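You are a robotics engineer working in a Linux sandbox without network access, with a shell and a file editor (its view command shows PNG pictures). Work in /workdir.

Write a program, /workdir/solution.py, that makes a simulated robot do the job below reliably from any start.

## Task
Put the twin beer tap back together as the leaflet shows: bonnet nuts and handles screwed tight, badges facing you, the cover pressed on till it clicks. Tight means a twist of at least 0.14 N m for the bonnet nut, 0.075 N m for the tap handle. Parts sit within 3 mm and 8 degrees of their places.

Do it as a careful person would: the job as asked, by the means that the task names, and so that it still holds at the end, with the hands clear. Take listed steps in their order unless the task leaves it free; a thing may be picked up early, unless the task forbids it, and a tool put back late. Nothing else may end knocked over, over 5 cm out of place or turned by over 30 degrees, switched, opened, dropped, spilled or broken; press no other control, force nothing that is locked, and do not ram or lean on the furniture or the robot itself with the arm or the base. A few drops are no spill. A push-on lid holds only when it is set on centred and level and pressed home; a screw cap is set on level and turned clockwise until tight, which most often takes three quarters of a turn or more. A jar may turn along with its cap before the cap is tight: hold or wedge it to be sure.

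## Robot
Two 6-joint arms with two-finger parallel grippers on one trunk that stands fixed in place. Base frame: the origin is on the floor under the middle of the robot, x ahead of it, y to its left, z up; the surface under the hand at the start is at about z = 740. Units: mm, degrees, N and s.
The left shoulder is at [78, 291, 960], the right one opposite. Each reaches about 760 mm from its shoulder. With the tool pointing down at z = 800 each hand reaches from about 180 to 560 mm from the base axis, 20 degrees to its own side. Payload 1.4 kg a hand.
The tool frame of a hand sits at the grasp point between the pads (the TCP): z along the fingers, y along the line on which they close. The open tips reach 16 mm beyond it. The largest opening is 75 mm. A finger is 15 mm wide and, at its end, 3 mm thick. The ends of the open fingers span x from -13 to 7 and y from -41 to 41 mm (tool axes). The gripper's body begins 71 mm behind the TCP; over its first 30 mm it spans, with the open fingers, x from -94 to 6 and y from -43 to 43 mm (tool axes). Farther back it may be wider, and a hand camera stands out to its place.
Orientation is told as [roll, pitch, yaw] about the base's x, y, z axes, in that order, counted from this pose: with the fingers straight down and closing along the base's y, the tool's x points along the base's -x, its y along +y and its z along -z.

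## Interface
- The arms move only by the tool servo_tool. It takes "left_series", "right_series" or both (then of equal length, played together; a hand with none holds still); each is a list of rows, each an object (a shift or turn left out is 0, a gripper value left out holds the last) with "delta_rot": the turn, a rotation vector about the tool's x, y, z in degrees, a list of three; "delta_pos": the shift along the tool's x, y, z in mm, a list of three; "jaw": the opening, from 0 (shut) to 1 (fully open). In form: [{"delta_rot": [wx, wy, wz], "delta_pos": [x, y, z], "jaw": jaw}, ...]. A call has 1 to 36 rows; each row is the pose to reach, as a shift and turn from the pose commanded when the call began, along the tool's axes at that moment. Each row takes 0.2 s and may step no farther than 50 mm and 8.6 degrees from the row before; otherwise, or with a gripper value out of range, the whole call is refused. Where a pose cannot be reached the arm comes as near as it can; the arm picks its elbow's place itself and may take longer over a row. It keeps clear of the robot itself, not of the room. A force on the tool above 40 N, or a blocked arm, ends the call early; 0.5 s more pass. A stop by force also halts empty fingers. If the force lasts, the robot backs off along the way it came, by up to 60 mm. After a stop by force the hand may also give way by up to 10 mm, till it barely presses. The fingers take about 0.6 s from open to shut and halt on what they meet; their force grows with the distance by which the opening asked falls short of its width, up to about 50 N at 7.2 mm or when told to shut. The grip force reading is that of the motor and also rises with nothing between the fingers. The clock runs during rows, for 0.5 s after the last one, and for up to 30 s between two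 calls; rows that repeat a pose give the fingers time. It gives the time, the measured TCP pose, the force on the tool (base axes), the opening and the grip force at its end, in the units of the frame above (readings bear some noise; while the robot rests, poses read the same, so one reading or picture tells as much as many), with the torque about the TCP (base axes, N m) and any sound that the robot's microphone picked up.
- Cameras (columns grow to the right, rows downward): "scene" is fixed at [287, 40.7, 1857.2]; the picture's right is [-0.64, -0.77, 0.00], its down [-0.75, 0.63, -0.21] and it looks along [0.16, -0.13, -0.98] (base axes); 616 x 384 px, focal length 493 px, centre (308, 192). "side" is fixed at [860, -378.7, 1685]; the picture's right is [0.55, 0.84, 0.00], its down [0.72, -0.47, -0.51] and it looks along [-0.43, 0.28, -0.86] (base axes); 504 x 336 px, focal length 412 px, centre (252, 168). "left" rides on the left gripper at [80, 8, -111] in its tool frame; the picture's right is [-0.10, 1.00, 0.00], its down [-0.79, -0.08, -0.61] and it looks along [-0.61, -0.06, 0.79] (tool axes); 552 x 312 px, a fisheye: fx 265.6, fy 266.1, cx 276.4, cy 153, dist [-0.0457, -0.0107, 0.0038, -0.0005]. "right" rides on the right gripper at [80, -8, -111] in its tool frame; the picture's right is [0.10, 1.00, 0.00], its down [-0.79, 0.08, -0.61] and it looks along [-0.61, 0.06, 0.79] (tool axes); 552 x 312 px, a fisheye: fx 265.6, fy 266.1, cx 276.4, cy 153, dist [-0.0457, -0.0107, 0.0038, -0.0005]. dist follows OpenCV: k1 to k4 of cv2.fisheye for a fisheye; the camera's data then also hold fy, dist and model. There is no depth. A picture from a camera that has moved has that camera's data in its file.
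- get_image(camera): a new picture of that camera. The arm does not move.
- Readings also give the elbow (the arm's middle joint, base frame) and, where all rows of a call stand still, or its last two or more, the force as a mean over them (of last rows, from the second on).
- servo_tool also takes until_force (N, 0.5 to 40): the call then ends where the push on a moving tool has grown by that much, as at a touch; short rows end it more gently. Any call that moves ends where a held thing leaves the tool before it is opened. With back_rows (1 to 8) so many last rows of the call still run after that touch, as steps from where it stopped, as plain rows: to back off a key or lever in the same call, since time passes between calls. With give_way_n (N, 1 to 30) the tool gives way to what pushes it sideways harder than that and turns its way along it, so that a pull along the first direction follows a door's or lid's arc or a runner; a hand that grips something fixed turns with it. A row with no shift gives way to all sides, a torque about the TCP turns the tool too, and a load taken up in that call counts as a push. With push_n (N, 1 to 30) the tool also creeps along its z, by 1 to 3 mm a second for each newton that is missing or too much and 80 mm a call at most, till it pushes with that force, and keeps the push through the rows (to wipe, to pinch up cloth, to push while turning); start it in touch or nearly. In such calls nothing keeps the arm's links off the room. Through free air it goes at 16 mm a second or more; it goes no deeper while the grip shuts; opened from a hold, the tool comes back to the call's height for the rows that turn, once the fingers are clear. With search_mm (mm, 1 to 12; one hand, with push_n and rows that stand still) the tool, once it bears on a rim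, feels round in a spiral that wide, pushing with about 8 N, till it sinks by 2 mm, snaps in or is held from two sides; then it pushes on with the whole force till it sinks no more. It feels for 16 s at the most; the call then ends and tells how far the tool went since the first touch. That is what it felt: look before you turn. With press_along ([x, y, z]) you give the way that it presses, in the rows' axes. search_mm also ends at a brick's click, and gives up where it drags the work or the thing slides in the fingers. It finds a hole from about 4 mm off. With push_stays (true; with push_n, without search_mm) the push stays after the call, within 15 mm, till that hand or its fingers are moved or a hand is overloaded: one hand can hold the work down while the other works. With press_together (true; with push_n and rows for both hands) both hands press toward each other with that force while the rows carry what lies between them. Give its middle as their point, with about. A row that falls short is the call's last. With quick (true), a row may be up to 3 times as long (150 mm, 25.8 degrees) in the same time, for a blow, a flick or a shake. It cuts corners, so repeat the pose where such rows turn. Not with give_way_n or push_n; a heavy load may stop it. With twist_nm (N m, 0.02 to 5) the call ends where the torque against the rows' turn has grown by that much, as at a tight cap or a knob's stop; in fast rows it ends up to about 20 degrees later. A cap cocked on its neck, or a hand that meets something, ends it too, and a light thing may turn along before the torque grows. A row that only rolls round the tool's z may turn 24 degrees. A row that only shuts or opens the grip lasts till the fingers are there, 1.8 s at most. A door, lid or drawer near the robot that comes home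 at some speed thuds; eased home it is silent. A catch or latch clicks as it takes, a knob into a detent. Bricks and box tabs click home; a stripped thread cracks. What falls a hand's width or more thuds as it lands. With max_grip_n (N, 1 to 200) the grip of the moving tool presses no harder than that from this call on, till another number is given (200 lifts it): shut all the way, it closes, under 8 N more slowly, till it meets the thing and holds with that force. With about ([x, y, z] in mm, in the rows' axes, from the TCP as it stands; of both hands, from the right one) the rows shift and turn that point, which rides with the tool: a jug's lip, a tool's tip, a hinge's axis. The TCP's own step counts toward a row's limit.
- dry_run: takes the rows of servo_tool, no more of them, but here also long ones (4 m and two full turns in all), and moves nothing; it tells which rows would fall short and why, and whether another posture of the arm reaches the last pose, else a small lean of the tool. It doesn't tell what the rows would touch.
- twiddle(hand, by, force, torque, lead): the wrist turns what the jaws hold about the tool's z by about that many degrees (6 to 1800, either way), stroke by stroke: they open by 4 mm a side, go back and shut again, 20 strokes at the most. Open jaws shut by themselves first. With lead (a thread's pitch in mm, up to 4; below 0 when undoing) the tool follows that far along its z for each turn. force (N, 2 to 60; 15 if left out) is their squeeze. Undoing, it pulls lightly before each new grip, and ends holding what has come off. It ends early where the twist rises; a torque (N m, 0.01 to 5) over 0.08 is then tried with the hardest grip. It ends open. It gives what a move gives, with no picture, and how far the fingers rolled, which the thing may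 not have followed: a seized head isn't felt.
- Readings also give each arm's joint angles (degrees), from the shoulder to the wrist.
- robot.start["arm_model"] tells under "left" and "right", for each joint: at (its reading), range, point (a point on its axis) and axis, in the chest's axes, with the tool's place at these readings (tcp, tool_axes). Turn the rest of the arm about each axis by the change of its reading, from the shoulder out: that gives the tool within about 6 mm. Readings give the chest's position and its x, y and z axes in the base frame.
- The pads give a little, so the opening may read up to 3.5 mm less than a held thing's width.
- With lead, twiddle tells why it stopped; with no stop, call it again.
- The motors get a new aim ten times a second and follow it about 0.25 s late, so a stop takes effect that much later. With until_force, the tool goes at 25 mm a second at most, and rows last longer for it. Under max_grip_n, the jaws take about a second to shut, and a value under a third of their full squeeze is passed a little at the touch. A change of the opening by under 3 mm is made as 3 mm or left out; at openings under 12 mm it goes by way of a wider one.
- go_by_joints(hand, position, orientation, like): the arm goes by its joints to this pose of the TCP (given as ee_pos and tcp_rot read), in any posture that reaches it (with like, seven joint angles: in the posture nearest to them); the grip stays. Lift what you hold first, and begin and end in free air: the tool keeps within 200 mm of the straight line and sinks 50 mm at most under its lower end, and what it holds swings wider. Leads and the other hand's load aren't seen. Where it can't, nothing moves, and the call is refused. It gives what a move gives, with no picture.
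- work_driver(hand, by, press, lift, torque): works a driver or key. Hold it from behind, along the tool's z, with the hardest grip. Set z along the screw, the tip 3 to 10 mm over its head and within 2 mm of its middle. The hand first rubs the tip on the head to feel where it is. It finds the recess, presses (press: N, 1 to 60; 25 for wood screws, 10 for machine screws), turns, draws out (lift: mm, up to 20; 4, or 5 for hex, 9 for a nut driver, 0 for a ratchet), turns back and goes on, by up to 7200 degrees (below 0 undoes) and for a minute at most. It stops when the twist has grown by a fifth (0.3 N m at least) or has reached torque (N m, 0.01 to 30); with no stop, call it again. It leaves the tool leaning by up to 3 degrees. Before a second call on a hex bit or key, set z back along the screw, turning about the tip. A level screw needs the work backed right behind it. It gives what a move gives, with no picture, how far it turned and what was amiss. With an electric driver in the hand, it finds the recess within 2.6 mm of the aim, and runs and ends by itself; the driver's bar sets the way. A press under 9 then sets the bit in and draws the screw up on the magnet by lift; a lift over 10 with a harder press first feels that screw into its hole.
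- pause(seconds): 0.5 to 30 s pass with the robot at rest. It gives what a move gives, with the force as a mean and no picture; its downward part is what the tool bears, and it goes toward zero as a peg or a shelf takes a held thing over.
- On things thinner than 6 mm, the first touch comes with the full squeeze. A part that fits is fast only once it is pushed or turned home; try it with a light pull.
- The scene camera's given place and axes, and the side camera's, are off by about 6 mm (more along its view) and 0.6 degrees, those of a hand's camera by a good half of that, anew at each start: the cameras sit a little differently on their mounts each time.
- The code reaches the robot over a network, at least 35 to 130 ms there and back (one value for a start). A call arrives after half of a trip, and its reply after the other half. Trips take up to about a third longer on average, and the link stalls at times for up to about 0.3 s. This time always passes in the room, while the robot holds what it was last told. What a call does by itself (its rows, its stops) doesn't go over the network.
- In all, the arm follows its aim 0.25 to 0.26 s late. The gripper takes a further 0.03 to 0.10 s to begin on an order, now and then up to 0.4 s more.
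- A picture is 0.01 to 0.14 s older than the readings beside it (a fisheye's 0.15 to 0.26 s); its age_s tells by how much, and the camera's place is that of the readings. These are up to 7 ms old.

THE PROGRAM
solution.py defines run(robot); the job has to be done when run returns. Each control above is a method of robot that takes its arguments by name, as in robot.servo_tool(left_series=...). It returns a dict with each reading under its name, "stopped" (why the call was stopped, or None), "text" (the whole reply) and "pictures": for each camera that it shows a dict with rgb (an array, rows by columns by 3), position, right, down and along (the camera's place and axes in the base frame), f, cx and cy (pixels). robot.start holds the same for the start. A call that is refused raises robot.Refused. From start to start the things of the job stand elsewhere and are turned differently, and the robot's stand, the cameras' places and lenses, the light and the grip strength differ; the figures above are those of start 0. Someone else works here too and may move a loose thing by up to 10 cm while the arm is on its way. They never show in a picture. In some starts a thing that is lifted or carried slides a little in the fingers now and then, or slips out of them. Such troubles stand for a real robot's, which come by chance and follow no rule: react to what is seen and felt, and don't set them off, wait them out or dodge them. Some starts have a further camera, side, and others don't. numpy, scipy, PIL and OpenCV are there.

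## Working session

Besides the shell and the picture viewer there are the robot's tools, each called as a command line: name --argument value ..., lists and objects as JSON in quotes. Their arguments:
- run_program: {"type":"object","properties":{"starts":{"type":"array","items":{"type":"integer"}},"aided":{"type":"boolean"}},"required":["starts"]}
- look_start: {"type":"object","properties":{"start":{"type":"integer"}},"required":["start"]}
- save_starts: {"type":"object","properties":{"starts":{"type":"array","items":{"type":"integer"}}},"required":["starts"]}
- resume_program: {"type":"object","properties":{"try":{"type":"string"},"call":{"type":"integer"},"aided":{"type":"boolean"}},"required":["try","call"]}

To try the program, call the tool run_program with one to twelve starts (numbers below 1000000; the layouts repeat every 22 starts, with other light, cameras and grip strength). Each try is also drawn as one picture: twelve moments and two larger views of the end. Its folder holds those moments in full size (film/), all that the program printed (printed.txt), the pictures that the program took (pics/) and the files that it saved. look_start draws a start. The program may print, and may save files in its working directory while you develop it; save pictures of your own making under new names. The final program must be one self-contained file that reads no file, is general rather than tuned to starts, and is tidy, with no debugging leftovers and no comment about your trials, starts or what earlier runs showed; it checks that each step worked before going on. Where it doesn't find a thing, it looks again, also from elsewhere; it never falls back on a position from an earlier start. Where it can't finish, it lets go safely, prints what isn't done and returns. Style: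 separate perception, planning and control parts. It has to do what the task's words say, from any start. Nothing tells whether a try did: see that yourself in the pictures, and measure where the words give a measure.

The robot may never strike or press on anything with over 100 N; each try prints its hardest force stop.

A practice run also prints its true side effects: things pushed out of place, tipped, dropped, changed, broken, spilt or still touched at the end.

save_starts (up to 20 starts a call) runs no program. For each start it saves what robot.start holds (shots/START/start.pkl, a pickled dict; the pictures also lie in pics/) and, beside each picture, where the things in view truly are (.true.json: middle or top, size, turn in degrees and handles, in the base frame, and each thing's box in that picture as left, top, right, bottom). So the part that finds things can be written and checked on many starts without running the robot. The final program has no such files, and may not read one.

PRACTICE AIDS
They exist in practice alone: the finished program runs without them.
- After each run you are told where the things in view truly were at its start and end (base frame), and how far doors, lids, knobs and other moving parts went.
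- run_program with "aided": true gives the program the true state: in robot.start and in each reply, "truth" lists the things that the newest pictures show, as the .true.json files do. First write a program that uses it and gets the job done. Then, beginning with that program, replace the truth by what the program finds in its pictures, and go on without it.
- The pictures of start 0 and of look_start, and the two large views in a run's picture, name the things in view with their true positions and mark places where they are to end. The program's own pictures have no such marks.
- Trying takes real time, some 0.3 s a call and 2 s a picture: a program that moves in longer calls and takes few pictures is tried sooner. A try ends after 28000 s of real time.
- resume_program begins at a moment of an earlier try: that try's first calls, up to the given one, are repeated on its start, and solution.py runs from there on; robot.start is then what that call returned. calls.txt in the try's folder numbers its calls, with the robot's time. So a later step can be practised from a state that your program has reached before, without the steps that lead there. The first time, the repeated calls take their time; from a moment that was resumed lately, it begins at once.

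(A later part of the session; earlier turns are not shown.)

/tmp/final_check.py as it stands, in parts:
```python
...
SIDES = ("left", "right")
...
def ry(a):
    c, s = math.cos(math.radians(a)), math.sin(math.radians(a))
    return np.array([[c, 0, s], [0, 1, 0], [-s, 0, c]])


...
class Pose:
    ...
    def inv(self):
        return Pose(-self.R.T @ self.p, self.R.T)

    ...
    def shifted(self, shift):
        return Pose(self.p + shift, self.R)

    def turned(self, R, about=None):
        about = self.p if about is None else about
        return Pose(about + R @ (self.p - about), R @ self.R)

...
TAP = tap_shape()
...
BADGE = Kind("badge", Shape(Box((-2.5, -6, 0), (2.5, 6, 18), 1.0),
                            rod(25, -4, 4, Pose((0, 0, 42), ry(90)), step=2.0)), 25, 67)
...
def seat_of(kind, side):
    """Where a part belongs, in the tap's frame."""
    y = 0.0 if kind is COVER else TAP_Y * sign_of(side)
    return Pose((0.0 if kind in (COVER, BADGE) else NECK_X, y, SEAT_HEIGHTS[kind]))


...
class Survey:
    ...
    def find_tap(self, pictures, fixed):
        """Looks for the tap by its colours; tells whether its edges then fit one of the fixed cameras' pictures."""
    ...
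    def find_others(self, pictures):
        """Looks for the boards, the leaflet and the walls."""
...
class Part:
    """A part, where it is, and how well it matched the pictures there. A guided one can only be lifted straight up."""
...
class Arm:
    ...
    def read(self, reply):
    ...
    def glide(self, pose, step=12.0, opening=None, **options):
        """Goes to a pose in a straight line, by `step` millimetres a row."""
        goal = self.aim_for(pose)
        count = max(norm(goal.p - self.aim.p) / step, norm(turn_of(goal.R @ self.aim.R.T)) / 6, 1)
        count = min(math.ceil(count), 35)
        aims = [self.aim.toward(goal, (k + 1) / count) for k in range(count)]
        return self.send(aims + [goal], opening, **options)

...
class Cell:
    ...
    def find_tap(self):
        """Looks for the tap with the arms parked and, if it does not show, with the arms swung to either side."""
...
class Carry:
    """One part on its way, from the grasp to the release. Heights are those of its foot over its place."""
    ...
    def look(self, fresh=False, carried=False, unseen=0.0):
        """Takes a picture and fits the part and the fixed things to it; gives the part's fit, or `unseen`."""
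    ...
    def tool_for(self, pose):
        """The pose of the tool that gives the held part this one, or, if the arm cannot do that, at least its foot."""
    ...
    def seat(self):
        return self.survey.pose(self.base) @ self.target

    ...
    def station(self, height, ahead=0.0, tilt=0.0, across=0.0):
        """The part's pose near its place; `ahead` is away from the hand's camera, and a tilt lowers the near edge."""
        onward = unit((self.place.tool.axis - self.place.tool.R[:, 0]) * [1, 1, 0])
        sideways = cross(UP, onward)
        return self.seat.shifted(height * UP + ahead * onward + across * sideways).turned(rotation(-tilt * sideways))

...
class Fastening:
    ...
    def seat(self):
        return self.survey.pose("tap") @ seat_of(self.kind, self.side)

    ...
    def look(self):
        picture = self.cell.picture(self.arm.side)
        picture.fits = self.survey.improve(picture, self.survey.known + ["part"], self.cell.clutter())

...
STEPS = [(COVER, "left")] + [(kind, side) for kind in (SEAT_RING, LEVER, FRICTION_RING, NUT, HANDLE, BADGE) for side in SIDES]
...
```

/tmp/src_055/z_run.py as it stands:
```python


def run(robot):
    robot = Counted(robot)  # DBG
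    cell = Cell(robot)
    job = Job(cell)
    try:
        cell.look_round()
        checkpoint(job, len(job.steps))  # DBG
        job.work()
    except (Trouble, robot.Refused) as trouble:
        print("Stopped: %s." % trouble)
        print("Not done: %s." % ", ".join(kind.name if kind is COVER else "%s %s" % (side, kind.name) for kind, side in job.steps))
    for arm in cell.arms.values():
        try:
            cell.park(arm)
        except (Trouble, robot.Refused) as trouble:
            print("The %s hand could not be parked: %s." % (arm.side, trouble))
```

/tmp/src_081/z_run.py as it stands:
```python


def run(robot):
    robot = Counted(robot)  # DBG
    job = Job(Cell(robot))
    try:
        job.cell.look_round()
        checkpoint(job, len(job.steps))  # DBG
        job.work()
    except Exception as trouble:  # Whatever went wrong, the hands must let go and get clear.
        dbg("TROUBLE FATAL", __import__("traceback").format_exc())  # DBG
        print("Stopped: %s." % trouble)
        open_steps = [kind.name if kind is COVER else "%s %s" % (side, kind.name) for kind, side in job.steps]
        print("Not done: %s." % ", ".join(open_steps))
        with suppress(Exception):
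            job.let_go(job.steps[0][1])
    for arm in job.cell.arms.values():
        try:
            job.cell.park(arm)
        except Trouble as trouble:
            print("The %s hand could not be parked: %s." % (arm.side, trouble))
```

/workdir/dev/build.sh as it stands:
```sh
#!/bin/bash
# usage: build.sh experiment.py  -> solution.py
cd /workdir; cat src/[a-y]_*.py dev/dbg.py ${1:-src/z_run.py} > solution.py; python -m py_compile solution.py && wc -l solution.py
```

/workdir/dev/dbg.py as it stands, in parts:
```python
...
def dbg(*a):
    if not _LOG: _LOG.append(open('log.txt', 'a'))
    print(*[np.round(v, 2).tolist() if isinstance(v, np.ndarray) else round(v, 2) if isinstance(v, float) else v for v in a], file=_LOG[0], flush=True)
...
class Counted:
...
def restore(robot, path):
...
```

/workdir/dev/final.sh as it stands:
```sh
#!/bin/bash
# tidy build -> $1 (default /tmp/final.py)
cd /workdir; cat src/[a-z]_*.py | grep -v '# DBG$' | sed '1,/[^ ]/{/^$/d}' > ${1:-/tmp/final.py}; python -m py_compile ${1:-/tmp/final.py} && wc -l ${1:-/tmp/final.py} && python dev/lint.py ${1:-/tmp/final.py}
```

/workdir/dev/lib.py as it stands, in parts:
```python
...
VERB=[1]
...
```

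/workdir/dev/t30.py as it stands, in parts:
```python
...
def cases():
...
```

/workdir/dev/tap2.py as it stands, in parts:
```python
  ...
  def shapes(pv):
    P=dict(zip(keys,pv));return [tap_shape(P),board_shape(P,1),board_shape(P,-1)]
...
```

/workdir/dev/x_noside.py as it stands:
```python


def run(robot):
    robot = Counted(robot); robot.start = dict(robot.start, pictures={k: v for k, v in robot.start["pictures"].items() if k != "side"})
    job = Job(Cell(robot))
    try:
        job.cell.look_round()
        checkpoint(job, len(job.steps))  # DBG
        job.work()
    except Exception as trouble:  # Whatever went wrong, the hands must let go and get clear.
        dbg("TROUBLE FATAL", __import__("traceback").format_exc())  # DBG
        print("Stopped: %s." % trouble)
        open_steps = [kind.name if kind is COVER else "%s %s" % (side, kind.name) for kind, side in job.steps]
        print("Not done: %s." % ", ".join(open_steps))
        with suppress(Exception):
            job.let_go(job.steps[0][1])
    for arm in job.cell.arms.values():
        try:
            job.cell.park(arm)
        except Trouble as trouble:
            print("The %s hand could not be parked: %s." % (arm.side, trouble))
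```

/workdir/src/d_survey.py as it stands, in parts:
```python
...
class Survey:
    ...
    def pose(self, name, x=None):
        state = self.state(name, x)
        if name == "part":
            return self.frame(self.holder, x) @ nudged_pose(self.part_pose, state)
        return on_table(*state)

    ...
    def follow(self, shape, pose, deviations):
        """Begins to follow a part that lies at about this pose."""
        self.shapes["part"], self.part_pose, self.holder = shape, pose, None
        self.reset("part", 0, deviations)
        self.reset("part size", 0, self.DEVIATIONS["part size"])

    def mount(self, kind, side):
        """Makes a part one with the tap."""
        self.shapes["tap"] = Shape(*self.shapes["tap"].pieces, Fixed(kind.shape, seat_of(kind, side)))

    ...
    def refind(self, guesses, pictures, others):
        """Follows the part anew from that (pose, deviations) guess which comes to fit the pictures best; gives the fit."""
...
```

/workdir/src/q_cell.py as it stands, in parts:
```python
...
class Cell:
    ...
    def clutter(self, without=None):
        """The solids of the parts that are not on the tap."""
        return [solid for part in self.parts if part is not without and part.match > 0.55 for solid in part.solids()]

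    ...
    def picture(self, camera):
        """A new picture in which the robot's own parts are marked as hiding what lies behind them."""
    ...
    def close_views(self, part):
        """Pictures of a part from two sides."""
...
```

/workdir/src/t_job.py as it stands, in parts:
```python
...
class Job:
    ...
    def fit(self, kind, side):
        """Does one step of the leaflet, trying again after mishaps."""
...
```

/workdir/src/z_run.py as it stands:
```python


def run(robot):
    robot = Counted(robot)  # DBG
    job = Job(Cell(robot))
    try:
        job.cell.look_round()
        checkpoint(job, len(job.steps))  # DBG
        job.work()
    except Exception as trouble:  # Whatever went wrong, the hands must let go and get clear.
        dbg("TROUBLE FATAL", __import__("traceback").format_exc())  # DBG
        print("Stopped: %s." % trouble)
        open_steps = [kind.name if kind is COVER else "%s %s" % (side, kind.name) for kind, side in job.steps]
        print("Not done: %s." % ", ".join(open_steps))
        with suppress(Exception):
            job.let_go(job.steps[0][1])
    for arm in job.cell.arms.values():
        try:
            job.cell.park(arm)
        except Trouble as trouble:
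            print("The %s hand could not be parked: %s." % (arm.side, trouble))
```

```bash
cd /workdir && sed -n 58,260p src/p_arm.py; cat dev/dbg.py
```

```text
    def send(self, aims, opening=None, **options):
        """Runs through poses as the arm reads them; tells why it stopped early, if it did."""
        count = math.ceil(max(norm(aims[0].p - self.aim.p) / 45, norm(turn_of(aims[0].R @ self.aim.R.T)) / 8))
        aims = [self.aim.toward(aims[0], k / count) for k in range(1, count)] + list(aims)
        rows = [{"delta_pos": self.aim.inv(aim.p).tolist(), "delta_rot": turn_of(self.aim.R.T @ aim.R).tolist()}
                for aim in aims]
        if opening is not None:
            rows[0]["jaw"] = min(1.0, opening / 75.0)
        try:
            self.read(self.robot.servo_tool(**{self.side + "_series": rows}, **options))
        except self.robot.Refused as refusal:
            raise Trouble("a move of the %s hand was refused (%s)" % (self.side, refusal)) from refusal
        stopped = self.reply["stopped"] or (self.OUT_OF_REACH if self.OUT_OF_REACH in self.reply["text"] else None)
        self.aim, self.lag = (self.reading, np.zeros(6)) if stopped else (aims[-1], self.lag)
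        trace(self, aims, opening, options)  # DBG
        return stopped

    def plan(self, goal, room, width):
        """The poses, one for each row, of a free way to where the joints read `goal`."""
        hand, palm = self.hand(width), len(palm_balls(self.side))

        def gaps_at(joints):
            """The room round the fingers and their load, round the rest of the arm, and over the parts on the table."""
            balls = np.concatenate([placed(hand, self.survey.tool(self.side, joints)), link_balls(joints, self.side)[1]])
            gaps, fingers = room.gaps(balls), len(hand) - palm
            return np.array([gaps[:fingers].min(), gaps[fingers:].min(),
                             (balls[:, 2] - balls[:, 3]).min() - TABLE - NUT.height + 10])

        for margin, count in ((22, 40), (18, 120), (9, 40)):
            corners = find_path(self.joints, goal, gaps_at, self.side, margin, count)
            if corners:
                margin < 22 and dbg("NARROW", margin)  # DBG
                return rows_along(corners, self.side)
        raise Trouble("there is no free way for the %s hand" % self.side)

    def travel(self, goal, room, opening=None):
        """Goes through free air to the pose where the joints read `goal`."""
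        for _ in range(3):
            aims = self.plan(goal, room, max(self.width, opening or 0))
            aims += aims[-1:] * (5 if goal[2] < self.STRETCHED else 1)
            stopped = next(filter(None, (self.send(aims[k:k + 36], opening) for k in range(0, len(aims), 36))), None)
            if stopped != self.OUT_OF_REACH:
                break
            self.settle()
        if stopped:
            raise Trouble("the %s hand was stopped on its way" % self.side)
        self.settle()

    def settle(self):
        """Measures the joints' lag in free air. More than is natural means that a stop has shifted the robot's own aim."""
        if norm(self.reading.p - self.aim.p) > 7 or norm(turn_of(self.reading.R @ self.aim.R.T)) > 2.5:
            dbg("RESYNC", self.reading.p - self.aim.p)  # DBG
            self.aim = self.reading
        self.lag = self.measured_lag()

    def reaches(self, pose):
        return joint_room(self.survey.joints_for(self.side, pose)) > 0

    def joints_for(self, pose):
        joints = self.survey.joints_for(self.side, pose)
        if joint_room(joints) < -1:
            raise Trouble("the %s hand cannot reach that far" % self.side)
        return joints

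    def aim_for(self, pose, push=None, point=None):
        """What to command so that the tool has this pose and, as its joints give, pushes so at a point."""
        joints = self.joints_for(pose)
        if push is not None:
            levers = jacobian(joints, self.side, pose.inv(point))[:3] * math.degrees(1e-3)
            joints = joints + np.degrees(levers.T @ push / self.STIFFNESS)
        return forward(joints - self.lag, self.side)

    def glide(self, pose, step=12.0, opening=None, **options):
        """Goes to a pose in a straight line, by `step` millimetres a row."""
        goal = self.aim_for(pose)
        count = max(norm(goal.p - self.aim.p) / step, norm(turn_of(goal.R @ self.aim.R.T)) / 6, 1)
        count = min(math.ceil(count), 35)
        aims = [self.aim.toward(goal, (k + 1) / count) for k in range(count)]
        return self.send(aims + [goal], opening, **options)

    def withdraw(self, start, offset):
        """Glides to this offset from a pose, or as far that way as the arm reaches."""
        poses = (start.shifted(share * offset) for share in np.linspace(1, 0, 11))
        for pose in itertools.islice(filter(self.reaches, poses), 1):
            self.glide(pose)

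    def measured_lag(self):
        return self.joints - inverse(self.aim, self.side)

    def move(self, pose, within=2.0, step=12.0):
        """Glides to a pose through free air and makes up for what the joints lag behind."""
        lag, miss = self.lag, np.zeros(3)
        for _ in range(3):
            stopped, before, miss = self.glide(pose, step), miss, self.pose.p - pose.p
            if stopped or norm(miss) > 6 and miss @ before > 0.7 * before @ before > 25:
                self.lag = lag
                self.glide(self.pose)
                raise Trouble("the %s hand met something" % self.side)
            self.lag = self.lag + (self.measured_lag() - self.lag) * (1.0 if norm(miss) > 5 and miss @ before >= 0 else 0.5)
            if norm(miss) < within:
                break

    def grip(self, opening, force=200):
        self.send([self.aim] * 2, opening, max_grip_n=force)

    def back_off(self):
        """Lets go of whatever the fingers squeeze, and lifts a low hand a little."""
        self.load = np.zeros((0, 4))
        if self.reply[self.side + "_finger_force"] > 5:
            self.grip(self.width + 12)
        if self.pose.p[2] < TABLE + 235:
            self.withdraw(self.pose, 25 * UP)
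            self.settle()

    def picture(self):
        """A picture of the hand's camera, taken at rest, in which the fingers are marked as hiding what lies behind them."""
        for _ in range(4):
            picture = Picture(self.side, self.robot.get_image(camera=self.side)["pictures"][self.side])
            if norm(picture.given.p - self.reading(self.mount.p)) < 2:
                break
            dbg("CREEP", norm(picture.given.p - self.reading(self.mount.p)))  # DBG
            self.read(self.robot.pause(seconds=0.5))
        picture.joints, picture.width = self.joints, self.width
        self.survey.place(picture)
        for hull in finger_hulls(self.width):
            picture.cover(picture.tool(hull), 3)
        picture.cover(picture.tool(grid(np.linspace(-94, 8, 5), np.linspace(-60, 60, 9), -62)), 3)
        return picture


# ---- development only ----
import pickle, time, os
_LOG = []
def dbg(*a):
    if not _LOG: _LOG.append(open('log.txt', 'a'))
    print(*[np.round(v, 2).tolist() if isinstance(v, np.ndarray) else round(v, 2) if isinstance(v, float) else v for v in a], file=_LOG[0], flush=True)
TRACE = []
def words(reply):
    return ' / '.join(l for l in reply['text'].split('\n') if l.strip() and not l.startswith(('left_', 'right_', 'time', 'chest', 'left joints allow', 'right joints allow')))
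def trace(arm, aims, opening, options):
    TRACE.append((arm.side, aims[-1].p, aims[-1].R, arm.joints, arm.reply[arm.side + '_joint angles'], arm.force, arm.torque, len(aims)))
    dbg('  send', arm.side[0], len(aims), 'to', arm.pose.p.round(1), 'err', (arm.reading.p - aims[-1].p).round(1), turn_of(arm.reading.R @ aims[-1].R.T).round(1), 'F', arm.force, 'T', arm.torque, 'w', arm.width, arm.reply[arm.side + '_finger_force'], options or '', words(arm.reply))
def pack(p):
    return dict(name=p.name, png=cv2.imencode('.png', p.rgb)[1], data=p.data, camera=(p.camera.p, p.camera.R), joints=p.joints, free=np.packbits(p.free > .5), tool=p.tool and (p.tool.p, p.tool.R), width=getattr(p, 'width', None))
def unpack(d):
    p = Picture(d['name'], dict(d['data'], rgb=cv2.imdecode(d['png'], 1))); p.camera = Pose(*d['camera']); p.joints = d['joints']
    p.free = np.unpackbits(d['free'])[:p.free.size].reshape(p.free.shape).astype(np.float32); p.tool = d['tool'] and Pose(*d['tool']); p.width = d['width']; return p
def pack_survey(S):
    return dict(x=S.x.copy(), covariance=S.covariance.copy(), mounts={s: (m.p, m.R) for s, m in S.mounts.items()}, known=list(S.known), furniture=S.furniture, leaflet=S.leaflet, bare=S.bare, joints=dict(S.joints))
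def unpack_survey(d, S=None):
    S = S or Survey(); n = min(len(d['x']), len(S.x)); S.x[:n] = d['x'][:n]; S.covariance[:n, :n] = d['covariance'][:n, :n]; S.mounts = {s: Pose(*m) for s, m in d['mounts'].items()}
    S.known, S.furniture = [n for n in d['known'] if 'lever' not in n], d['furniture']; S.joints.update(d['joints']); S.leaflet = d.get('leaflet'); S.bare = d.get('bare', np.array(grid(np.arange(270., 560, 15), np.arange(-560., 560, 15), TABLE))); return S
SNAP = [0]; LAST = [{}]
def snap(picture, S, fits, kind):
    seen = picture.camera.inv @ S.pose('part'); pickle.dump(dict(no=SNAP[0] + 1, kind=kind.name, held=S.holder, seen=(seen.p, seen.R), pic=pack(picture), size=S.state('part size')[0]), open('snaps.pkl', 'ab'))
    k = 3; uv = picture.pixels(S.pose('part')((0, 0, 10))); x0, y0 = int(uv[0]) - 55, int(uv[1]) - 60
    M = np.array([[k, 0, -x0 * k + 1], [0, k, -y0 * k + 1]], float)
    im = cv2.warpAffine((255 * (picture.rgb / 255) ** .75).astype(np.uint8), M, (330, 360), flags=cv2.INTER_CUBIC)
    for n, c in [('tap', (0, 255, 255)), ('part', (255, 0, 255))] + [(n, (255, 255, 0)) for n in S.known if 'lever' in n]:
        pts = S.pose(n)(S.shapes[n].edges(S.pose(n), picture.camera.p)[0])
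        for a in picture.pixels(pts) @ M[:, :2].T + M[:, 2]:
            if abs(a).max() < 1e4: cv2.circle(im, tuple(np.round(a).astype(int)), 1 if n == 'part' else 0, c, -1)
    im = np.ascontiguousarray(im[::-1, ::-1]); SNAP[0] += 1
    cv2.putText(im, '%d %s' % (SNAP[0], {n[:1]: round(v, 2) for n, v in fits.items()}), (3, 13), 0, .4, (255, 255, 0), 1, cv2.LINE_AA)
    cv2.imwrite('s_%03d.png' % SNAP[0], im[..., ::-1]); LAST[0] = fits
class Counted:
    def __init__(s, robot, n=0): s._r, s.n, s.start, s.Refused, s.truth = robot, n, robot.start, robot.Refused, []
    def __getattr__(s, name):
        def call(**k):
            s.n += 1; r = getattr(s._r, name)(**k)
            if r.get('truth'): s.truth = r['truth']
            return r
        return call
def all_kinds(): return {k.name: k for k in LOOSE_KINDS + (LEVER, BADGE)}
def checkpoint(J, name):
    C = J.cell; S = C.survey
    d = dict(n=C.robot.n, survey=pack_survey(S), parts=[(p.kind.name, p.pose.p, p.pose.R, p.match) for p in C.parts], usable=[a.side for a in C.usable], fixed=C.fixed_cameras,
             steps=[(k.name, s) for k, s in J.steps], arms={s: (a.aim.p, a.aim.R, a.lag) for s, a in C.arms.items()})
    pickle.dump(d, open('cp_%s.pkl' % name, 'wb')); dbg('CHECKPOINT', name, 'call', d['n'], 'real %.0f cpu %.0f rss %d' % (time.time() - T0, time.process_time(), __import__('resource').getrusage(0).ru_maxrss / 1024))
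T0 = time.time()
def restore(robot, path):
    d = pickle.load(open('/workdir/runs/' + path, 'rb')); C = Cell(Counted(robot, d['n'])); S = C.survey; K = all_kinds(); J = Job(C)
    C.parts = [Part(K[n], Pose(p, R), m) for n, p, R, m in d['parts'] if K[n] in LOOSE_KINDS] + [part for (k, s), part in C.racked.items() if (k.name, s) in d['steps']]; C.usable = [C.arms[s] for s in d['usable']]; C.fixed_cameras = d['fixed']
    J.steps = [(K[n], s) for n, s in d['steps']]
    for step in STEPS:
        if step not in J.steps: S.mount(*step)
    unpack_survey(d['survey'], S); C.stock_boards()
    for s, (p, R, lag) in d['arms'].items(): C.arms[s].aim, C.arms[s].lag = Pose(p, R), lag
    return J
TRUE_NAMES = {'cover': 'manifold cover', 'handle': 'tap handle'}
def true_of(C, kind, near):
    T = [t for t in getattr(C.robot, 'truth', []) if TRUE_NAMES.get(kind.name, kind.name) in t['name']]
    return min(T, key=lambda t: norm(np.array(t['centre']) - near), default={'centre': None})
def rep(K, cell=None, seat=None):
    if isinstance(K, Part): K = __import__('types').SimpleNamespace(cell=cell, kind=K.kind, seat=seat, arm=cell.usable[0])
    C = K.cell; S = C.survey; P = S.pose('part'); mid = P((0, 0, K.kind.height / 2)); t = true_of(C, K.kind, mid); off = S.pose('tap').R.T @ (P.p - K.seat.p)
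    dbg('T', SNAP[0], K.kind.name[:6], 'H' if S.holder else '-', 'fit %.2f' % LAST[0].get('part', 0), 'off', off.round(1), 'tilt', round(angle(P.axis, UP)), 'F', K.arm.force.round(0).astype(int),
        *(('true', round(t['foot_top_z'][0] - K.seat.p[2], 1), 't%d' % t['tilt'], 'e-t', (mid - t['centre']).round(0).astype(int)) if t['centre'] else ()),
        *[('lev', t['tilt']) for t in [true_of(C, LEVER, K.seat.p)] if t.get('tilt', 0) > 2 and K.kind is not LEVER])
```

```bash
cd /workdir && grep CHECKPOINT runs/091_start121/log.txt | tail -4; cat > dev/x_res.py <<'EOF'


def run(robot):
    robot = Counted(robot)
    J = restore(robot, '091_start121/cp_2.pkl')
    for _ in range(2):
        dbg("STEP", J.steps[0][0].name, J.steps[0][1])
        J.fit(*J.steps[0])
        del J.steps[0]
        J.cell.picture('scene')
        for t in J.cell.robot.truth:
            if 'badge' in t['name'] or 'cover' in t['name']: print(t)
EOF
dev/build.sh dev/x_res.py; sed -n 1,59p src/t_job.py; sed -n 135,200p src/t_job.py
```

```text
CHECKPOINT 3 call 590 real 764 cpu 126 rss 443
CHECKPOINT 2 call 712 real 935 cpu 160 rss 443
CHECKPOINT 1 call 745 real 974 cpu 169 rss 443
CHECKPOINT 0 call 774 real 1006 cpu 178 rss 443
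3092 solution.py


# ----------------------------------------------------------------------------
# The job
# ----------------------------------------------------------------------------

STEPS = [(COVER, "left")] + [(kind, side) for kind in (SEAT_RING, LEVER, FRICTION_RING, NUT, HANDLE, BADGE) for side in SIDES]


class Job:
    """Works through the leaflet's steps."""

    SEATED_FIT = {COVER: 0.52, SEAT_RING: 0.54, LEVER: 0.44, FRICTION_RING: 0.56, NUT: 0.44, HANDLE: 0.56, BADGE: 0.56}
    RING_HIDDEN = 0.3  # Less red than this shows at the friction ring's place once the nut is over it.

    def __init__(self, cell):
        self.cell, self.survey = cell, cell.survey
        self.steps, self.carry, self.lost_at, self.askew = list(STEPS), None, None, None

    def routes(self, part, side):
        return Routes(self.survey, [arm.side for arm in self.cell.usable], self.cell.room_to_plan(part), part, side)

    def follow(self, part, pictures, route, fussy):
        """Moves a part along its route."""
        cell = self.cell
        dbg("Route", part.kind.name[:4], route.purpose, route.cost, (route.pick.side, round(angle(route.pick.tool.axis, -UP)), round(angle(route.place.tool.axis, -UP))), self.survey.pose("tap").inv(part.middle).round(), round(part.tilt))  # DBG
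        self.carry = carry = Carry(cell, part, route, fussy)
        if route.purpose == "drag":
            end = carry.drag(pictures)
            cell.parts.append(Part(part.kind, end, 0.7))
            cell.setbacks.append((None, end))
            self.lost_at = (part.pose.p + end.p) / 2
            return
        carry.take(pictures)
        carry.bring()
        if route.purpose == "rest":
            carry.set_down()
            carry.release()
            cell.parts.append(Part(part.kind, carry.pose))
            return
        try:
            carry.insert()
        except Trouble:
            if carry.holding:
                raise
        carry.release()

    def make_room(self, points, wanted=None):
        """Moves a loose part that lies close to these points on to a free spot; tells whether there was one to move."""
        gaps = [(Solids(part.solids()).distance(points).min(), part) for part in self.cell.parts
                if part is not wanted and part.kind in LOOSE_KINDS and part.match > 0.55]
        for gap, guess in sorted(gaps, key=first):
            part, pictures = self.cell.inspect(guess) if gap < 22 else (None, [])
            route = self.routes(part, "left").aside() if part else Route()
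            if route.cost < np.inf:
                self.follow(part, pictures, route, False)
                return True
        return False

        if kind is COVER:
            Fastening(self.cell, kind, side).press()
        elif kind in (NUT, HANDLE):
            Fastening(self.cell, kind, side).screw()

    def fit(self, kind, side):
        """Does one step of the leaflet, trying again after mishaps."""
        moves, mishaps, on_seat = 0, 0, False
        while moves + mishaps < 24:
            try:
                on_seat = on_seat or self.move_part(kind, side, moves <= mishaps // 3, mishaps < 4)
                if not on_seat:
                    moves += 1
                    continue
                self.check_seat(kind, side, mishaps < 2)
                self.carry = self.lost_at = None
                self.fasten(kind, side)
                self.survey.mount(kind, side)
                self.cell.setbacks.clear()
                return
            except Trouble as trouble:
                dbg("TROUBLE", kind.name, side, trouble)  # DBG
                mishaps += 1
                on_seat = (self.let_go(side) or on_seat) and not isinstance(trouble, Astray)
                if isinstance(trouble, Astray) and self.lost_at is None:
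                    self.lost_at = self.survey.pose("part").p
                if isinstance(trouble, Hopeless):
                    raise
        raise Trouble("the %s could not be brought to its place" % kind.name)

    def work(self):
        while self.steps:
            dbg("STEP", self.steps[0][0].name, self.steps[0][1])  # DBG
            self.fit(*self.steps[0])
            del self.steps[0]
            checkpoint(self, len(self.steps))  # DBG
```

resume_program --try "runs/091_start121" --call 712 --aided true

```text
start 121: the program ran to its end; ended at 1458 s after 68 calls; force stops 0; side effects: none; picture: runs/095_start121/film.png
truly, at the start (base frame, mm): seat ring middle [284.0, 123.0, 746.0], turned 57.0 degrees; ball lever middle [520.0, 223.0, 788.0], turned -113.0 degrees; friction ring middle [481.0, -63.0, 750.0], turned -75.0 degrees; beer badge middle [490.0, 155.0, 783.0], turned -113.0 degrees; seat ring middle [432.0, -215.0, 756.0], turned 17.0 degrees; ball lever middle [498.0, -331.0, 788.0], turned -92.0 degrees; friction ring middle [350.0, -133.0, 744.0], turned -11.0 degrees; water badge middle [501.0, -256.0, 783.0], turned -92.0 degrees; bonnet nut middle [578.0, 62.0, 761.0], turned -40.0 degrees; tap handle middle [450.0, 287.0, 760.0], turned 164.0 degrees; bonnet nut middle [224.0, -95.0, 757.0], turned 89.0 degrees; tap handle middle [314.0, -381.0, 751.0], turned -178.0 degrees; manifold cover middle [367.0, -37.0, 747.0], turned 62.0 degrees; parts board middle [483.0, 239.0, 759.0], turned -113.0 degrees; parts board middle [458.0, -329.0, 759.0], turned -92.0 degrees
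truly, at the end (base frame, mm): seat ring middle [457.0, 10.0, 839.0], turned 89.0 degrees; ball lever middle [457.0, 9.0, 855.0], turned -91.0 degrees; friction ring middle [458.0, 9.0, 858.0], turned -39.0 degrees; beer badge middle [532.0, 9.0, 861.0], turned -89.0 degrees; seat ring middle [457.0, -131.0, 839.0], turned 61.0 degrees; ball lever middle [457.0, -130.0, 855.0], turned -90.0 degrees; friction ring middle [457.0, -130.0, 858.0], turned -35.0 degrees; water badge middle [532.0, -130.0, 861.0], turned -91.0 degrees; bonnet nut middle [457.0, 10.0, 849.0], turned -78.0 degrees; tap handle middle [457.0, 9.0, 922.0], turned 150.0 degrees; bonnet nut middle [457.0, -130.0, 849.0], turned 137.0 degrees; tap handle middle [457.0, -130.0, 922.0], turned 107.0 degrees; manifold cover middle [532.0, -60.0, 843.0], turned 52.0 degrees; parts board middle [458.0, -329.0, 759.0], turned -92.0 degrees; leaflet middle [762.0, -139.0, 873.0], turned -83.0 degrees; parts board middle [483.0, 240.0, 759.0], turned -113.0 degrees
{'name': 'beer badge', 'centre': [532.0, 9.0, 861.0], 'size': [50.0, 8.0, 67.0], 'yaw': -89.0, 'tilt': 0, 'foot_top_z': [827.0, 894.0]}
{'name': 'water badge', 'centre': [501.0, -256.0, 783.0], 'size': [50.0, 8.0, 67.0], 'yaw': -92.0, 'tilt': 0, 'foot_top_z': [750.0, 817.0]}
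{'name': 'manifold cover', 'centre': [532.0, -60.0, 843.0], 'size': [44.0, 44.0, 14.0], 'yaw': 52.0, 'tilt': 0, 'foot_top_z': [836.0, 850.0]}
{'name': 'beer badge', 'centre': [532.0, 9.0, 861.0], 'size': [50.0, 8.0, 67.0], 'yaw': -89.0, 'tilt': 0, 'foot_top_z': [827.0, 894.0]}
{'name': 'water badge', 'centre': [532.0, -130.0, 861.0], 'size': [50.0, 8.0, 67.0], 'yaw': -91.0, 'tilt': 0, 'foot_top_z': [827.0, 894.0]}
{'name': 'manifold cover', 'centre': [532.0, -60.0, 843.0], 'size': [44.0, 44.0, 14.0], 'yaw': 52.0, 'tilt': 0, 'foot_top_z': [836.0, 850.0]}
```

```bash
cd /workdir && cat > dev/x_res.py <<'EOF'


def run(robot):
    robot = Counted(robot)
    J = restore(robot, '091_start121/cp_2.pkl')
    plain = Carry.release
    for off in ((-5, 0, 0), (5, 1.5, 0)):
        def release(K):
            K.arm.glide(K.tool_for(K.station(0)).shifted(np.array(off, float)), step=1)
            K.look()
            print('held disc', (K.seat.inv(K.pose((0, 0, 42)))).round(1))
            plain(K)
            K.look()
            print('free disc', (K.seat.inv(K.pose((0, 0, 42)))).round(1))
        Carry.release = release
        side = J.steps[0][1]
        J.fit(*J.steps[0])
        del J.steps[0]
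        S = J.survey
        print('checked disc', (S.pose('tap') @ seat_of(BADGE, side)).inv(S.pose('part')((0, 0, 42))).round(1))
        J.cell.picture('scene')
        for t in J.cell.robot.truth:
            if 'badge' in t['name']: print(t)
EOF
dev/build.sh dev/x_res.py
```

```text
3103 solution.py
```

resume_program --try "runs/091_start121" --call 712 --aided true

```text
start 121: the program ran to its end; ended at 1466 s after 76 calls; force stops 0; side effects: none; picture: runs/096_start121/film.png
truly, at the start (base frame, mm): seat ring middle [284.0, 123.0, 746.0], turned 57.0 degrees; ball lever middle [520.0, 223.0, 788.0], turned -113.0 degrees; friction ring middle [481.0, -63.0, 750.0], turned -75.0 degrees; beer badge middle [490.0, 155.0, 783.0], turned -113.0 degrees; seat ring middle [432.0, -215.0, 756.0], turned 17.0 degrees; ball lever middle [498.0, -331.0, 788.0], turned -92.0 degrees; friction ring middle [350.0, -133.0, 744.0], turned -11.0 degrees; water badge middle [501.0, -256.0, 783.0], turned -92.0 degrees; bonnet nut middle [578.0, 62.0, 761.0], turned -40.0 degrees; tap handle middle [450.0, 287.0, 760.0], turned 164.0 degrees; bonnet nut middle [224.0, -95.0, 757.0], turned 89.0 degrees; tap handle middle [314.0, -381.0, 751.0], turned -178.0 degrees; manifold cover middle [367.0, -37.0, 747.0], turned 62.0 degrees; parts board middle [483.0, 239.0, 759.0], turned -113.0 degrees; parts board middle [458.0, -329.0, 759.0], turned -92.0 degrees
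truly, at the end (base frame, mm): ball lever middle [457.0, 9.0, 855.0], turned -91.0 degrees; beer badge middle [532.0, 9.0, 861.0], turned -89.0 degrees; water badge middle [532.0, -130.0, 861.0], turned -91.0 degrees; bonnet nut middle [457.0, 10.0, 849.0], turned -78.0 degrees; tap handle middle [457.0, 9.0, 922.0], turned 150.0 degrees; bonnet nut middle [457.0, -130.0, 849.0], turned 137.0 degrees; tap handle middle [457.0, -130.0, 922.0], turned 107.0 degrees; manifold cover middle [532.0, -60.0, 843.0], turned 52.0 degrees; parts board middle [458.0, -329.0, 759.0], turned -92.0 degrees; leaflet middle [762.0, -139.0, 873.0], turned -83.0 degrees; parts board middle [483.0, 240.0, 759.0], turned -113.0 degrees
held disc [-0.1 -0.9 42.7]
free disc [ 0.1 -0.6 42.9]
checked disc [ 0.3 -0.5 43. ]
{'name': 'beer badge', 'centre': [532.0, 9.0, 861.0], 'size': [50.0, 8.0, 67.0], 'yaw': -89.0, 'tilt': 0, 'foot_top_z': [827.0, 894.0]}
{'name': 'water badge', 'centre': [501.0, -256.0, 783.0], 'size': [50.0, 8.0, 67.0], 'yaw': -92.0, 'tilt': 0, 'foot_top_z': [750.0, 817.0]}
held disc [ 0.6  0.2 42.9]
free disc [-0.8 -0.3 44.3]
checked disc [-0.3  0.7 43.5]
{'name': 'beer badge', 'centre': [532.0, 9.0, 861.0], 'size': [50.0, 8.0, 67.0], 'yaw': -89.0, 'tilt': 0, 'foot_top_z': [827.0, 894.0]}
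{'name': 'water badge', 'centre': [532.0, -130.0, 861.0], 'size': [50.0, 8.0, 67.0], 'yaw': -91.0, 'tilt': 0, 'foot_top_z': [827.0, 894.0]}
```

```bash
cd /workdir && python - <<'EOF'
s=open('dev/x_res.py').read()
s=s.replace("for off in ((-5, 0, 0), (5, 1.5, 0)):","for off in (-12, 12):").replace("K.tool_for(K.station(0)).shifted(np.array(off, float)), step=1)","K.tool_for(K.station(0)).turned(ry(off), K.seat((0, 0, 8))), step=1)")
open('dev/x_res.py','w').write(s)
EOF
dev/build.sh dev/x_res.py
```

```text
3103 solution.py
```

resume_program --try "runs/091_start121" --call 712 --aided true

```text
start 121: the program ran to its end; ended at 1465 s after 71 calls; force stops 0; side effects: none; picture: runs/097_start121/film.png
truly, at the start (base frame, mm): seat ring middle [284.0, 123.0, 746.0], turned 57.0 degrees; ball lever middle [520.0, 223.0, 788.0], turned -113.0 degrees; friction ring middle [481.0, -63.0, 750.0], turned -75.0 degrees; beer badge middle [490.0, 155.0, 783.0], turned -113.0 degrees; seat ring middle [432.0, -215.0, 756.0], turned 17.0 degrees; ball lever middle [498.0, -331.0, 788.0], turned -92.0 degrees; friction ring middle [350.0, -133.0, 744.0], turned -11.0 degrees; water badge middle [501.0, -256.0, 783.0], turned -92.0 degrees; bonnet nut middle [578.0, 62.0, 761.0], turned -40.0 degrees; tap handle middle [450.0, 287.0, 760.0], turned 164.0 degrees; bonnet nut middle [224.0, -95.0, 757.0], turned 89.0 degrees; tap handle middle [314.0, -381.0, 751.0], turned -178.0 degrees; manifold cover middle [367.0, -37.0, 747.0], turned 62.0 degrees; parts board middle [483.0, 239.0, 759.0], turned -113.0 degrees; parts board middle [458.0, -329.0, 759.0], turned -92.0 degrees
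truly, at the end (base frame, mm): beer badge middle [532.0, 9.0, 861.0], turned -90.0 degrees; ball lever middle [457.0, -130.0, 855.0], turned -90.0 degrees; water badge middle [532.0, -130.0, 861.0], turned -90.0 degrees; bonnet nut middle [457.0, 10.0, 849.0], turned -78.0 degrees; tap handle middle [457.0, 9.0, 922.0], turned 150.0 degrees; bonnet nut middle [457.0, -130.0, 849.0], turned 137.0 degrees; tap handle middle [457.0, -130.0, 922.0], turned 107.0 degrees; manifold cover middle [532.0, -60.0, 843.0], turned 52.0 degrees; parts board middle [458.0, -329.0, 759.0], turned -92.0 degrees; leaflet middle [762.0, -139.0, 873.0], turned -83.0 degrees; parts board middle [483.0, 240.0, 759.0], turned -113.0 degrees
held disc [-3.2 -1.  42.3]
free disc [-3.9 -0.2 42.6]
checked disc [-0.2 -0.5 42.8]
{'name': 'beer badge', 'centre': [532.0, 9.0, 861.0], 'size': [50.0, 8.0, 67.0], 'yaw': -90.0, 'tilt': 0, 'foot_top_z': [827.0, 894.0]}
{'name': 'water badge', 'centre': [501.0, -256.0, 783.0], 'size': [50.0, 8.0, 67.0], 'yaw': -92.0, 'tilt': 0, 'foot_top_z': [750.0, 817.0]}
held disc [ 5.8  0.6 42. ]
free disc [11.6  1.6 41.6]
checked disc [-0.4  1.4 43.2]
{'name': 'beer badge', 'centre': [532.0, 9.0, 861.0], 'size': [50.0, 8.0, 67.0], 'yaw': -90.0, 'tilt': 0, 'foot_top_z': [827.0, 894.0]}
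{'name': 'water badge', 'centre': [532.0, -130.0, 861.0], 'size': [50.0, 8.0, 67.0], 'yaw': -90.0, 'tilt': 0, 'foot_top_z': [827.0, 894.0]}
```

```bash
cd /workdir && cat > dev/x_res.py <<'EOF'


def run(robot):
    robot = Counted(robot)
    J = restore(robot, '091_start121/cp_0.pkl')
    cell, S = J.cell, J.survey
    cell.picture('scene')
    for t in cell.robot.truth:
        if 'badge' in t['name']: print(t)
    S.shapes['tap'] = TAP
    for step in STEPS[:-2]: S.mount(*step)
    for side in SIDES:
        seat = S.pose('tap') @ seat_of(BADGE, side)
        cell.parts.append(expected := Part(BADGE, seat))
        pictures = cell.close_views(expected)
        cell.parts.remove(expected)
        S.follow(BADGE.shape, seat, [1] * 6)
        for lean in (0, -5, 5):
            before = S.x.copy(), S.covariance.copy()
            fit = S.refind([(seat.turned(ry(lean), seat((0, 0, 8))), [0.6, 0.6, 2, 3, 3, 3])], pictures, cell.clutter())
            print(side, lean, round(fit, 2), (S.pose('tap') @ seat_of(BADGE, side)).inv(S.pose('part')([(0, 0, 0), (0, 0, 42)])).round(1).tolist())
            S.x, S.covariance = before
EOF
dev/build.sh dev/x_res.py; sed -n '/def mount/,/^$/p;/def refind/,/def check_hold/p' src/d_survey.py; sed -n '/def close_views/,/def inspect/p' src/q_cell.py
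```

```text
3102 solution.py
    def mount(self, kind, side):
        """Makes a part one with the tap."""
        self.shapes["tap"] = Shape(*self.shapes["tap"].pieces, Fixed(kind.shape, seat_of(kind, side)))

    def refind(self, guesses, pictures, others):
        """Follows the part anew from that (pose, deviations) guess which comes to fit the pictures best; gives the fit."""
        before, outcomes = (self.x, self.covariance), []
        for rank, (pose, deviations) in enumerate(guesses):
            self.x, self.covariance = (values.copy() for values in before)
            self.follow(self.shapes["part"], pose, deviations)
            fits = [self.improve(picture, ["part"], others).get("part") for picture in pictures]
            fit = np.mean([fit for fit in fits if fit is not None] or [0.0])
            outcomes.append((fit - 0.03 * rank, self.x, self.covariance, self.part_pose))
        len(outcomes) > 1 and dbg("refind", [round(float(o[0]), 2) for o in outcomes])  # DBG
        fit, self.x, self.covariance, self.part_pose = max(outcomes, key=first)
        return fit

    def check_hold(self, picture, fresh, carried):
    def close_views(self, part):
        """Pictures of a part from two sides."""
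        others = [other for other in self.parts if other.match > 0.7 and not overlap(other, part)]
        blockers, pictures = self.survey.solids() + [solid for other in others for solid in other.solids()], []
        for turn in (-20, 25):
            pictures += self.view(part.middle, (turn, 20, 220), blockers=blockers, earlier=pictures)
        for picture in pictures:
            picture.fits = self.survey.improve(picture, self.survey.known, self.clutter())
        return pictures

    def inspect(self, guess, least=0.62):
```

resume_program --try "runs/091_start121" --call 774 --aided true

```text
start 121: the program ran to its end; ended at 1475 s after 13 calls; force stops 0; side effects: none; picture: runs/098_start121/film.png
truly, at the start (base frame, mm): seat ring middle [284.0, 123.0, 746.0], turned 57.0 degrees; ball lever middle [520.0, 223.0, 788.0], turned -113.0 degrees; friction ring middle [481.0, -63.0, 750.0], turned -75.0 degrees; beer badge middle [490.0, 155.0, 783.0], turned -113.0 degrees; seat ring middle [432.0, -215.0, 756.0], turned 17.0 degrees; ball lever middle [498.0, -331.0, 788.0], turned -92.0 degrees; friction ring middle [350.0, -133.0, 744.0], turned -11.0 degrees; water badge middle [501.0, -256.0, 783.0], turned -92.0 degrees; bonnet nut middle [578.0, 62.0, 761.0], turned -40.0 degrees; tap handle middle [450.0, 287.0, 760.0], turned 164.0 degrees; bonnet nut middle [224.0, -95.0, 757.0], turned 89.0 degrees; tap handle middle [314.0, -381.0, 751.0], turned -178.0 degrees; manifold cover middle [367.0, -37.0, 747.0], turned 62.0 degrees; parts board middle [483.0, 239.0, 759.0], turned -113.0 degrees; parts board middle [458.0, -329.0, 759.0], turned -92.0 degrees
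truly, at the end (base frame, mm): ball lever middle [457.0, 9.0, 855.0], turned -91.0 degrees; beer badge middle [530.0, 9.0, 861.0], turned -89.0 degrees; ball lever middle [457.0, -130.0, 855.0], turned -90.0 degrees; water badge middle [532.0, -130.0, 861.0], turned -90.0 degrees; bonnet nut middle [457.0, 10.0, 849.0], turned -78.0 degrees; tap handle middle [457.0, 9.0, 922.0], turned 150.0 degrees; bonnet nut middle [457.0, -130.0, 849.0], turned 137.0 degrees; tap handle middle [457.0, -130.0, 922.0], turned 107.0 degrees; manifold cover middle [532.0, -60.0, 843.0], turned 52.0 degrees; parts board middle [458.0, -329.0, 759.0], turned -92.0 degrees; leaflet middle [762.0, -139.0, 873.0], turned -83.0 degrees; parts board middle [483.0, 240.0, 759.0], turned -113.0 degrees
{'name': 'beer badge', 'centre': [530.0, 9.0, 861.0], 'size': [50.0, 8.0, 67.0], 'yaw': -89.0, 'tilt': 4, 'foot_top_z': [827.0, 894.0]}
{'name': 'water badge', 'centre': [532.0, -130.0, 861.0], 'size': [50.0, 8.0, 67.0], 'yaw': -90.0, 'tilt': 0, 'foot_top_z': [827.0, 894.0]}
left 0 0.79 [[0.5, -0.1, 1.2], [-2.5, -0.7, 43.1]]
left -5 0.79 [[0.9, -0.1, 1.2], [-2.5, -0.7, 43.1]]
left 5 0.79 [[0.2, -0.1, 1.2], [-2.6, -0.7, 43.1]]
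right 0 0.73 [[0.6, 0.1, 1.9], [-0.3, -0.1, 43.9]]
right -5 0.75 [[1.3, 0.1, 2.3], [-0.5, -0.3, 44.2]]
right 5 0.56 [[-0.3, 0.0, 1.1], [6.0, -0.2, 42.6]]
```

```bash
cd /workdir; grep -h "TROUBLE" runs/0[6-9]*/log.txt | sed 's/ left / /;s/ right / /' | sort | uniq -c | sort -rn | head -40; grep -l "badge sits askew" runs/0*/log.txt
```

```text
     28 TROUBLE friction ring no hand can take the friction ring from where it lies
     21 TROUBLE seat ring the seat ring is no longer where it was
     19 TROUBLE seat ring the fingers missed the seat ring
     15 TROUBLE FATAL Traceback (most recent call last):
     13 TROUBLE friction ring the friction ring is no longer where it was
     13 TROUBLE cover the cover did not click
     11 TROUBLE badge the badge sits askew
      9 TROUBLE handle the handle did not come tight
      8 TROUBLE cover the cover is no longer where it was
      7 TROUBLE seat ring no hand can take the seat ring from where it lies
      7 TROUBLE friction ring the fingers missed the friction ring
      6 TROUBLE bonnet nut the right hand was stopped on its way
      6 TROUBLE bonnet nut the bonnet nut is no longer where it was
      5 TROUBLE handle the handle slipped out of the fingers
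      4 TROUBLE seat ring there is no free way for the hand
      4 TROUBLE seat ring the seat ring does not go into its place
      4 TROUBLE handle the right hand was stopped on its way
      4 TROUBLE handle the handle is no longer where it was
      4 TROUBLE friction ring the friction ring does not go into its place
      3 TROUBLE seat ring the hand met something
      3 TROUBLE handle the handle sits askew
      3 TROUBLE friction ring the friction ring is not on its place
      3 TROUBLE friction ring no friction ring could be found
      2 TROUBLE seat ring the left hand met something
      2 TROUBLE seat ring no seat ring could be found
      2 TROUBLE handle the hand was stopped on its way
      2 TROUBLE handle no hand can take the handle from where it lies
      2 TROUBLE bonnet nut the hand was stopped on its way
      2 TROUBLE bonnet nut the bonnet nut slipped out of the fingers
      2 TROUBLE badge the badge is no longer where it was
      1 TROUBLE seat ring the right hand met something
      1 TROUBLE seat ring the handle slipped out of the fingers
      1 TROUBLE handle there is no free way for the left hand
      1 TROUBLE handle the right hand met something
      1 TROUBLE handle the left hand was stopped on its way
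      1 TROUBLE handle the left hand met something
      1 TROUBLE handle the handle is not on its place
      1 TROUBLE handle the handle does not go into its place
      1 TROUBLE handle the hand met something
      1 TROUBLE handle the hand cannot reach that far
runs/065_start28/log.txt
runs/068_start44/log.txt
runs/072_start48/log.txt
runs/072_start58/log.txt
runs/075_start63/log.txt
runs/076_start65/log.txt
runs/076_start66/log.txt
runs/076_start67/log.txt
runs/086_start99/log.txt
```

```bash
cd /workdir && for f in $(grep -l "badge sits askew" runs/0*/log.txt); do echo $f; grep -E "^T |TROUBLE" $f | grep -B3 "badge sits askew" | cut -c1-100; done; grep -h -A1 "^refind" runs/0[789]*/log.txt | grep "^T .* badge - " | awk '{for(i=1;i<=NF;i++) if($i=="tilt") print $(i+1)}' | sort -n | uniq -c
```

```text
runs/065_start28/log.txt
T 149 badge H fit 0.67 off [1.5, -0.8, 1.0] tilt 1 F [-4, 1, -1] true 1.5 t3 e-t [-3, -1, -1]
T 150 badge - fit 0.74 off [2.0, -0.9, -0.3] tilt 2 F [8, -2, 0] true 0.5 t3 e-t [-3, -1, -1]
T 151 badge - fit 0.69 off [0.1, -0.0, 1.8] tilt 5 F [4, -3, 1] true 0.5 t3 e-t [-7, 0, 1]
TROUBLE badge left the badge sits askew
--
T 172 badge H fit 0.68 off [1.3, -0.2, 0.1] tilt 0 F [-7, -1, 0] true 0.5 t2 e-t [-3, 0, -1]
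T 173 badge - fit 0.71 off [1.2, 0.5, -0.1] tilt 2 F [7, 1, 0] true 0.5 t4 e-t [-3, 0, -1]
T 174 badge - fit 0.74 off [0.1, 0.1, -0.0] tilt 5 F [-7, 2, -1] true 0.5 t4 e-t [-6, 0, -1]
TROUBLE badge right the badge sits askew
runs/068_start44/log.txt
T 159 badge H fit 0.75 off [-0.1, -0.2, 1.2] tilt 0 F [-1, 0, 3] true 0.5 t2 e-t [1, 2, 1]
T 160 badge - fit 0.80 off [-0.5, -0.1, 1.1] tilt 2 F [1, 1, -2] true 0.5 t4 e-t [2, 2, 0]
T 161 badge - fit 0.71 off [0.3, 0.0, 0.4] tilt 6 F [-1, -1, 1] true 0.5 t4 e-t [0, 2, -1]
TROUBLE badge right the badge sits askew
runs/072_start48/log.txt
T 146 badge H fit 0.79 off [-1.2, -0.5, 0.9] tilt 1 F [-4, 0, 1]
T 147 badge - fit 0.74 off [-1.0, -0.8, 1.3] tilt 3 F [2, 1, -2]
T 148 badge - fit 0.79 off [0.2, -0.1, 0.7] tilt 6 F [-3, 0, 0]
TROUBLE badge right the badge sits askew
runs/072_start58/log.txt
T 134 badge H fit 0.77 off [0.2, -0.9, 2.0] tilt 0 F [-6, 4, -1]
T 135 badge - fit 0.78 off [0.3, -1.1, 0.8] tilt 1 F [6, -4, 1]
T 136 badge - fit 0.67 off [1.6, -2.7, 0.2] tilt 6 F [3, -1, 1]
TROUBLE badge left the badge sits askew
runs/075_start63/log.txt
T 136 badge H fit 0.73 off [-0.7, -0.5, 1.1] tilt 0 F [-4, 4, 2]
T 137 badge - fit 0.78 off [0.2, -0.5, 1.6] tilt 5 F [6, -3, 0]
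T 138 badge - fit 0.75 off [0.1, -0.1, 0.5] tilt 5 F [3, 0, 2]
TROUBLE badge left the badge sits askew
runs/076_start65/log.txt
T 136 badge H fit 0.76 off [0.3, -0.8, 0.6] tilt 0 F [5, -1, 4]
T 137 badge - fit 0.75 off [-0.1, -1.0, 0.7] tilt 1 F [6, -3, 0]
T 138 badge - fit 0.67 off [-0.3, 0.1, 0.9] tilt 6 F [2, -1, 1]
TROUBLE badge left the badge sits askew
--
T 149 badge H fit 0.79 off [0.1, -0.2, 0.6] tilt 0 F [-4, -1, 2]
T 150 badge - fit 0.77 off [-0.4, -0.0, 1.8] tilt 1 F [9, 3, 0]
T 151 badge - fit 0.66 off [-0.2, 0.1, 1.3] tilt 5 F [0, 1, 2]
TROUBLE badge left the badge sits askew
runs/076_start66/log.txt
T 164 badge H fit 0.77 off [0.2, 0.5, 0.6] tilt 0 F [5, 1, 3]
T 165 badge - fit 0.77 off [-0.3, 0.3, 0.5] tilt 2 F [0, 1, -2]
T 166 badge - fit 0.71 off [0.2, 0.1, 0.8] tilt 7 F [-6, -1, -2]
TROUBLE badge right the badge sits askew
runs/076_start67/log.txt
T 153 badge H fit 0.78 off [0.6, 0.3, -0.1] tilt 0 F [-2, -2, 1]
T 154 badge - fit 0.76 off [0.2, 0.6, 0.3] tilt 2 F [6, 2, 1]
T 155 badge - fit 0.69 off [0.5, 0.1, 0.3] tilt 6 F [4, 1, 2]
TROUBLE badge right the badge sits askew
runs/086_start99/log.txt
T 150 badge H fit 0.77 off [1.0, 0.0, 0.2] tilt 0 F [0, 0, 3]
T 151 badge - fit 0.77 off [1.5, 0.1, 1.3] tilt 2 F [0, -1, -2]
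T 152 badge - fit 0.58 off [1.9, 1.2, 2.3] tilt 8 F [4, 1, 0]
TROUBLE badge right the badge sits askew
      5 0
     42 1
     57 2
     31 3
     16 4
     12 5
     11 6
      1 7
      1 8
```

```bash
cd /workdir; dev/final.sh /tmp/final_check.py; dev/build.sh dev/x_noside.py; cat > /tmp/x.py <<'EOF'
from t30 import *
VERB[0]=1
for name,n,C,p in cases():
    if name in('shot0',): print(name, C.survey.find_tap([p],[p])); C.survey.find_others([p]); print(C.survey.known); break
EOF
dev/py /tmp/x.py
```

```text
2989 /tmp/final_check.py
unused globals []
unused attributes []
unknown attributes ['Refused', 'as_rotvec', 'equations', 'from_matrix', 'get_image', 'pause', 'servo_tool', 'start']
unused local edges ['_eye']
long lines []
3101 solution.py
tap [600.77 -67.78   1.38] 0.9240803122520447
align ['scene'] [[221.0, 302.0]] 0.7326372045048299
improve scene doubt 1.6 ['tap'] [[195.0, 303.0]]
shot0 True
left board [519.69 183.83   2.77] 0.580386757850647
right board [ 512.21 -346.99    0.61] 0.9886561036109924
leaflet [771.11 -17.44   1.89] 0.8814483284950256 [765.46 -19.57   2.41]
wall 1 []
wall -1 [650.]
['tap', 'left board', 'right board']
```

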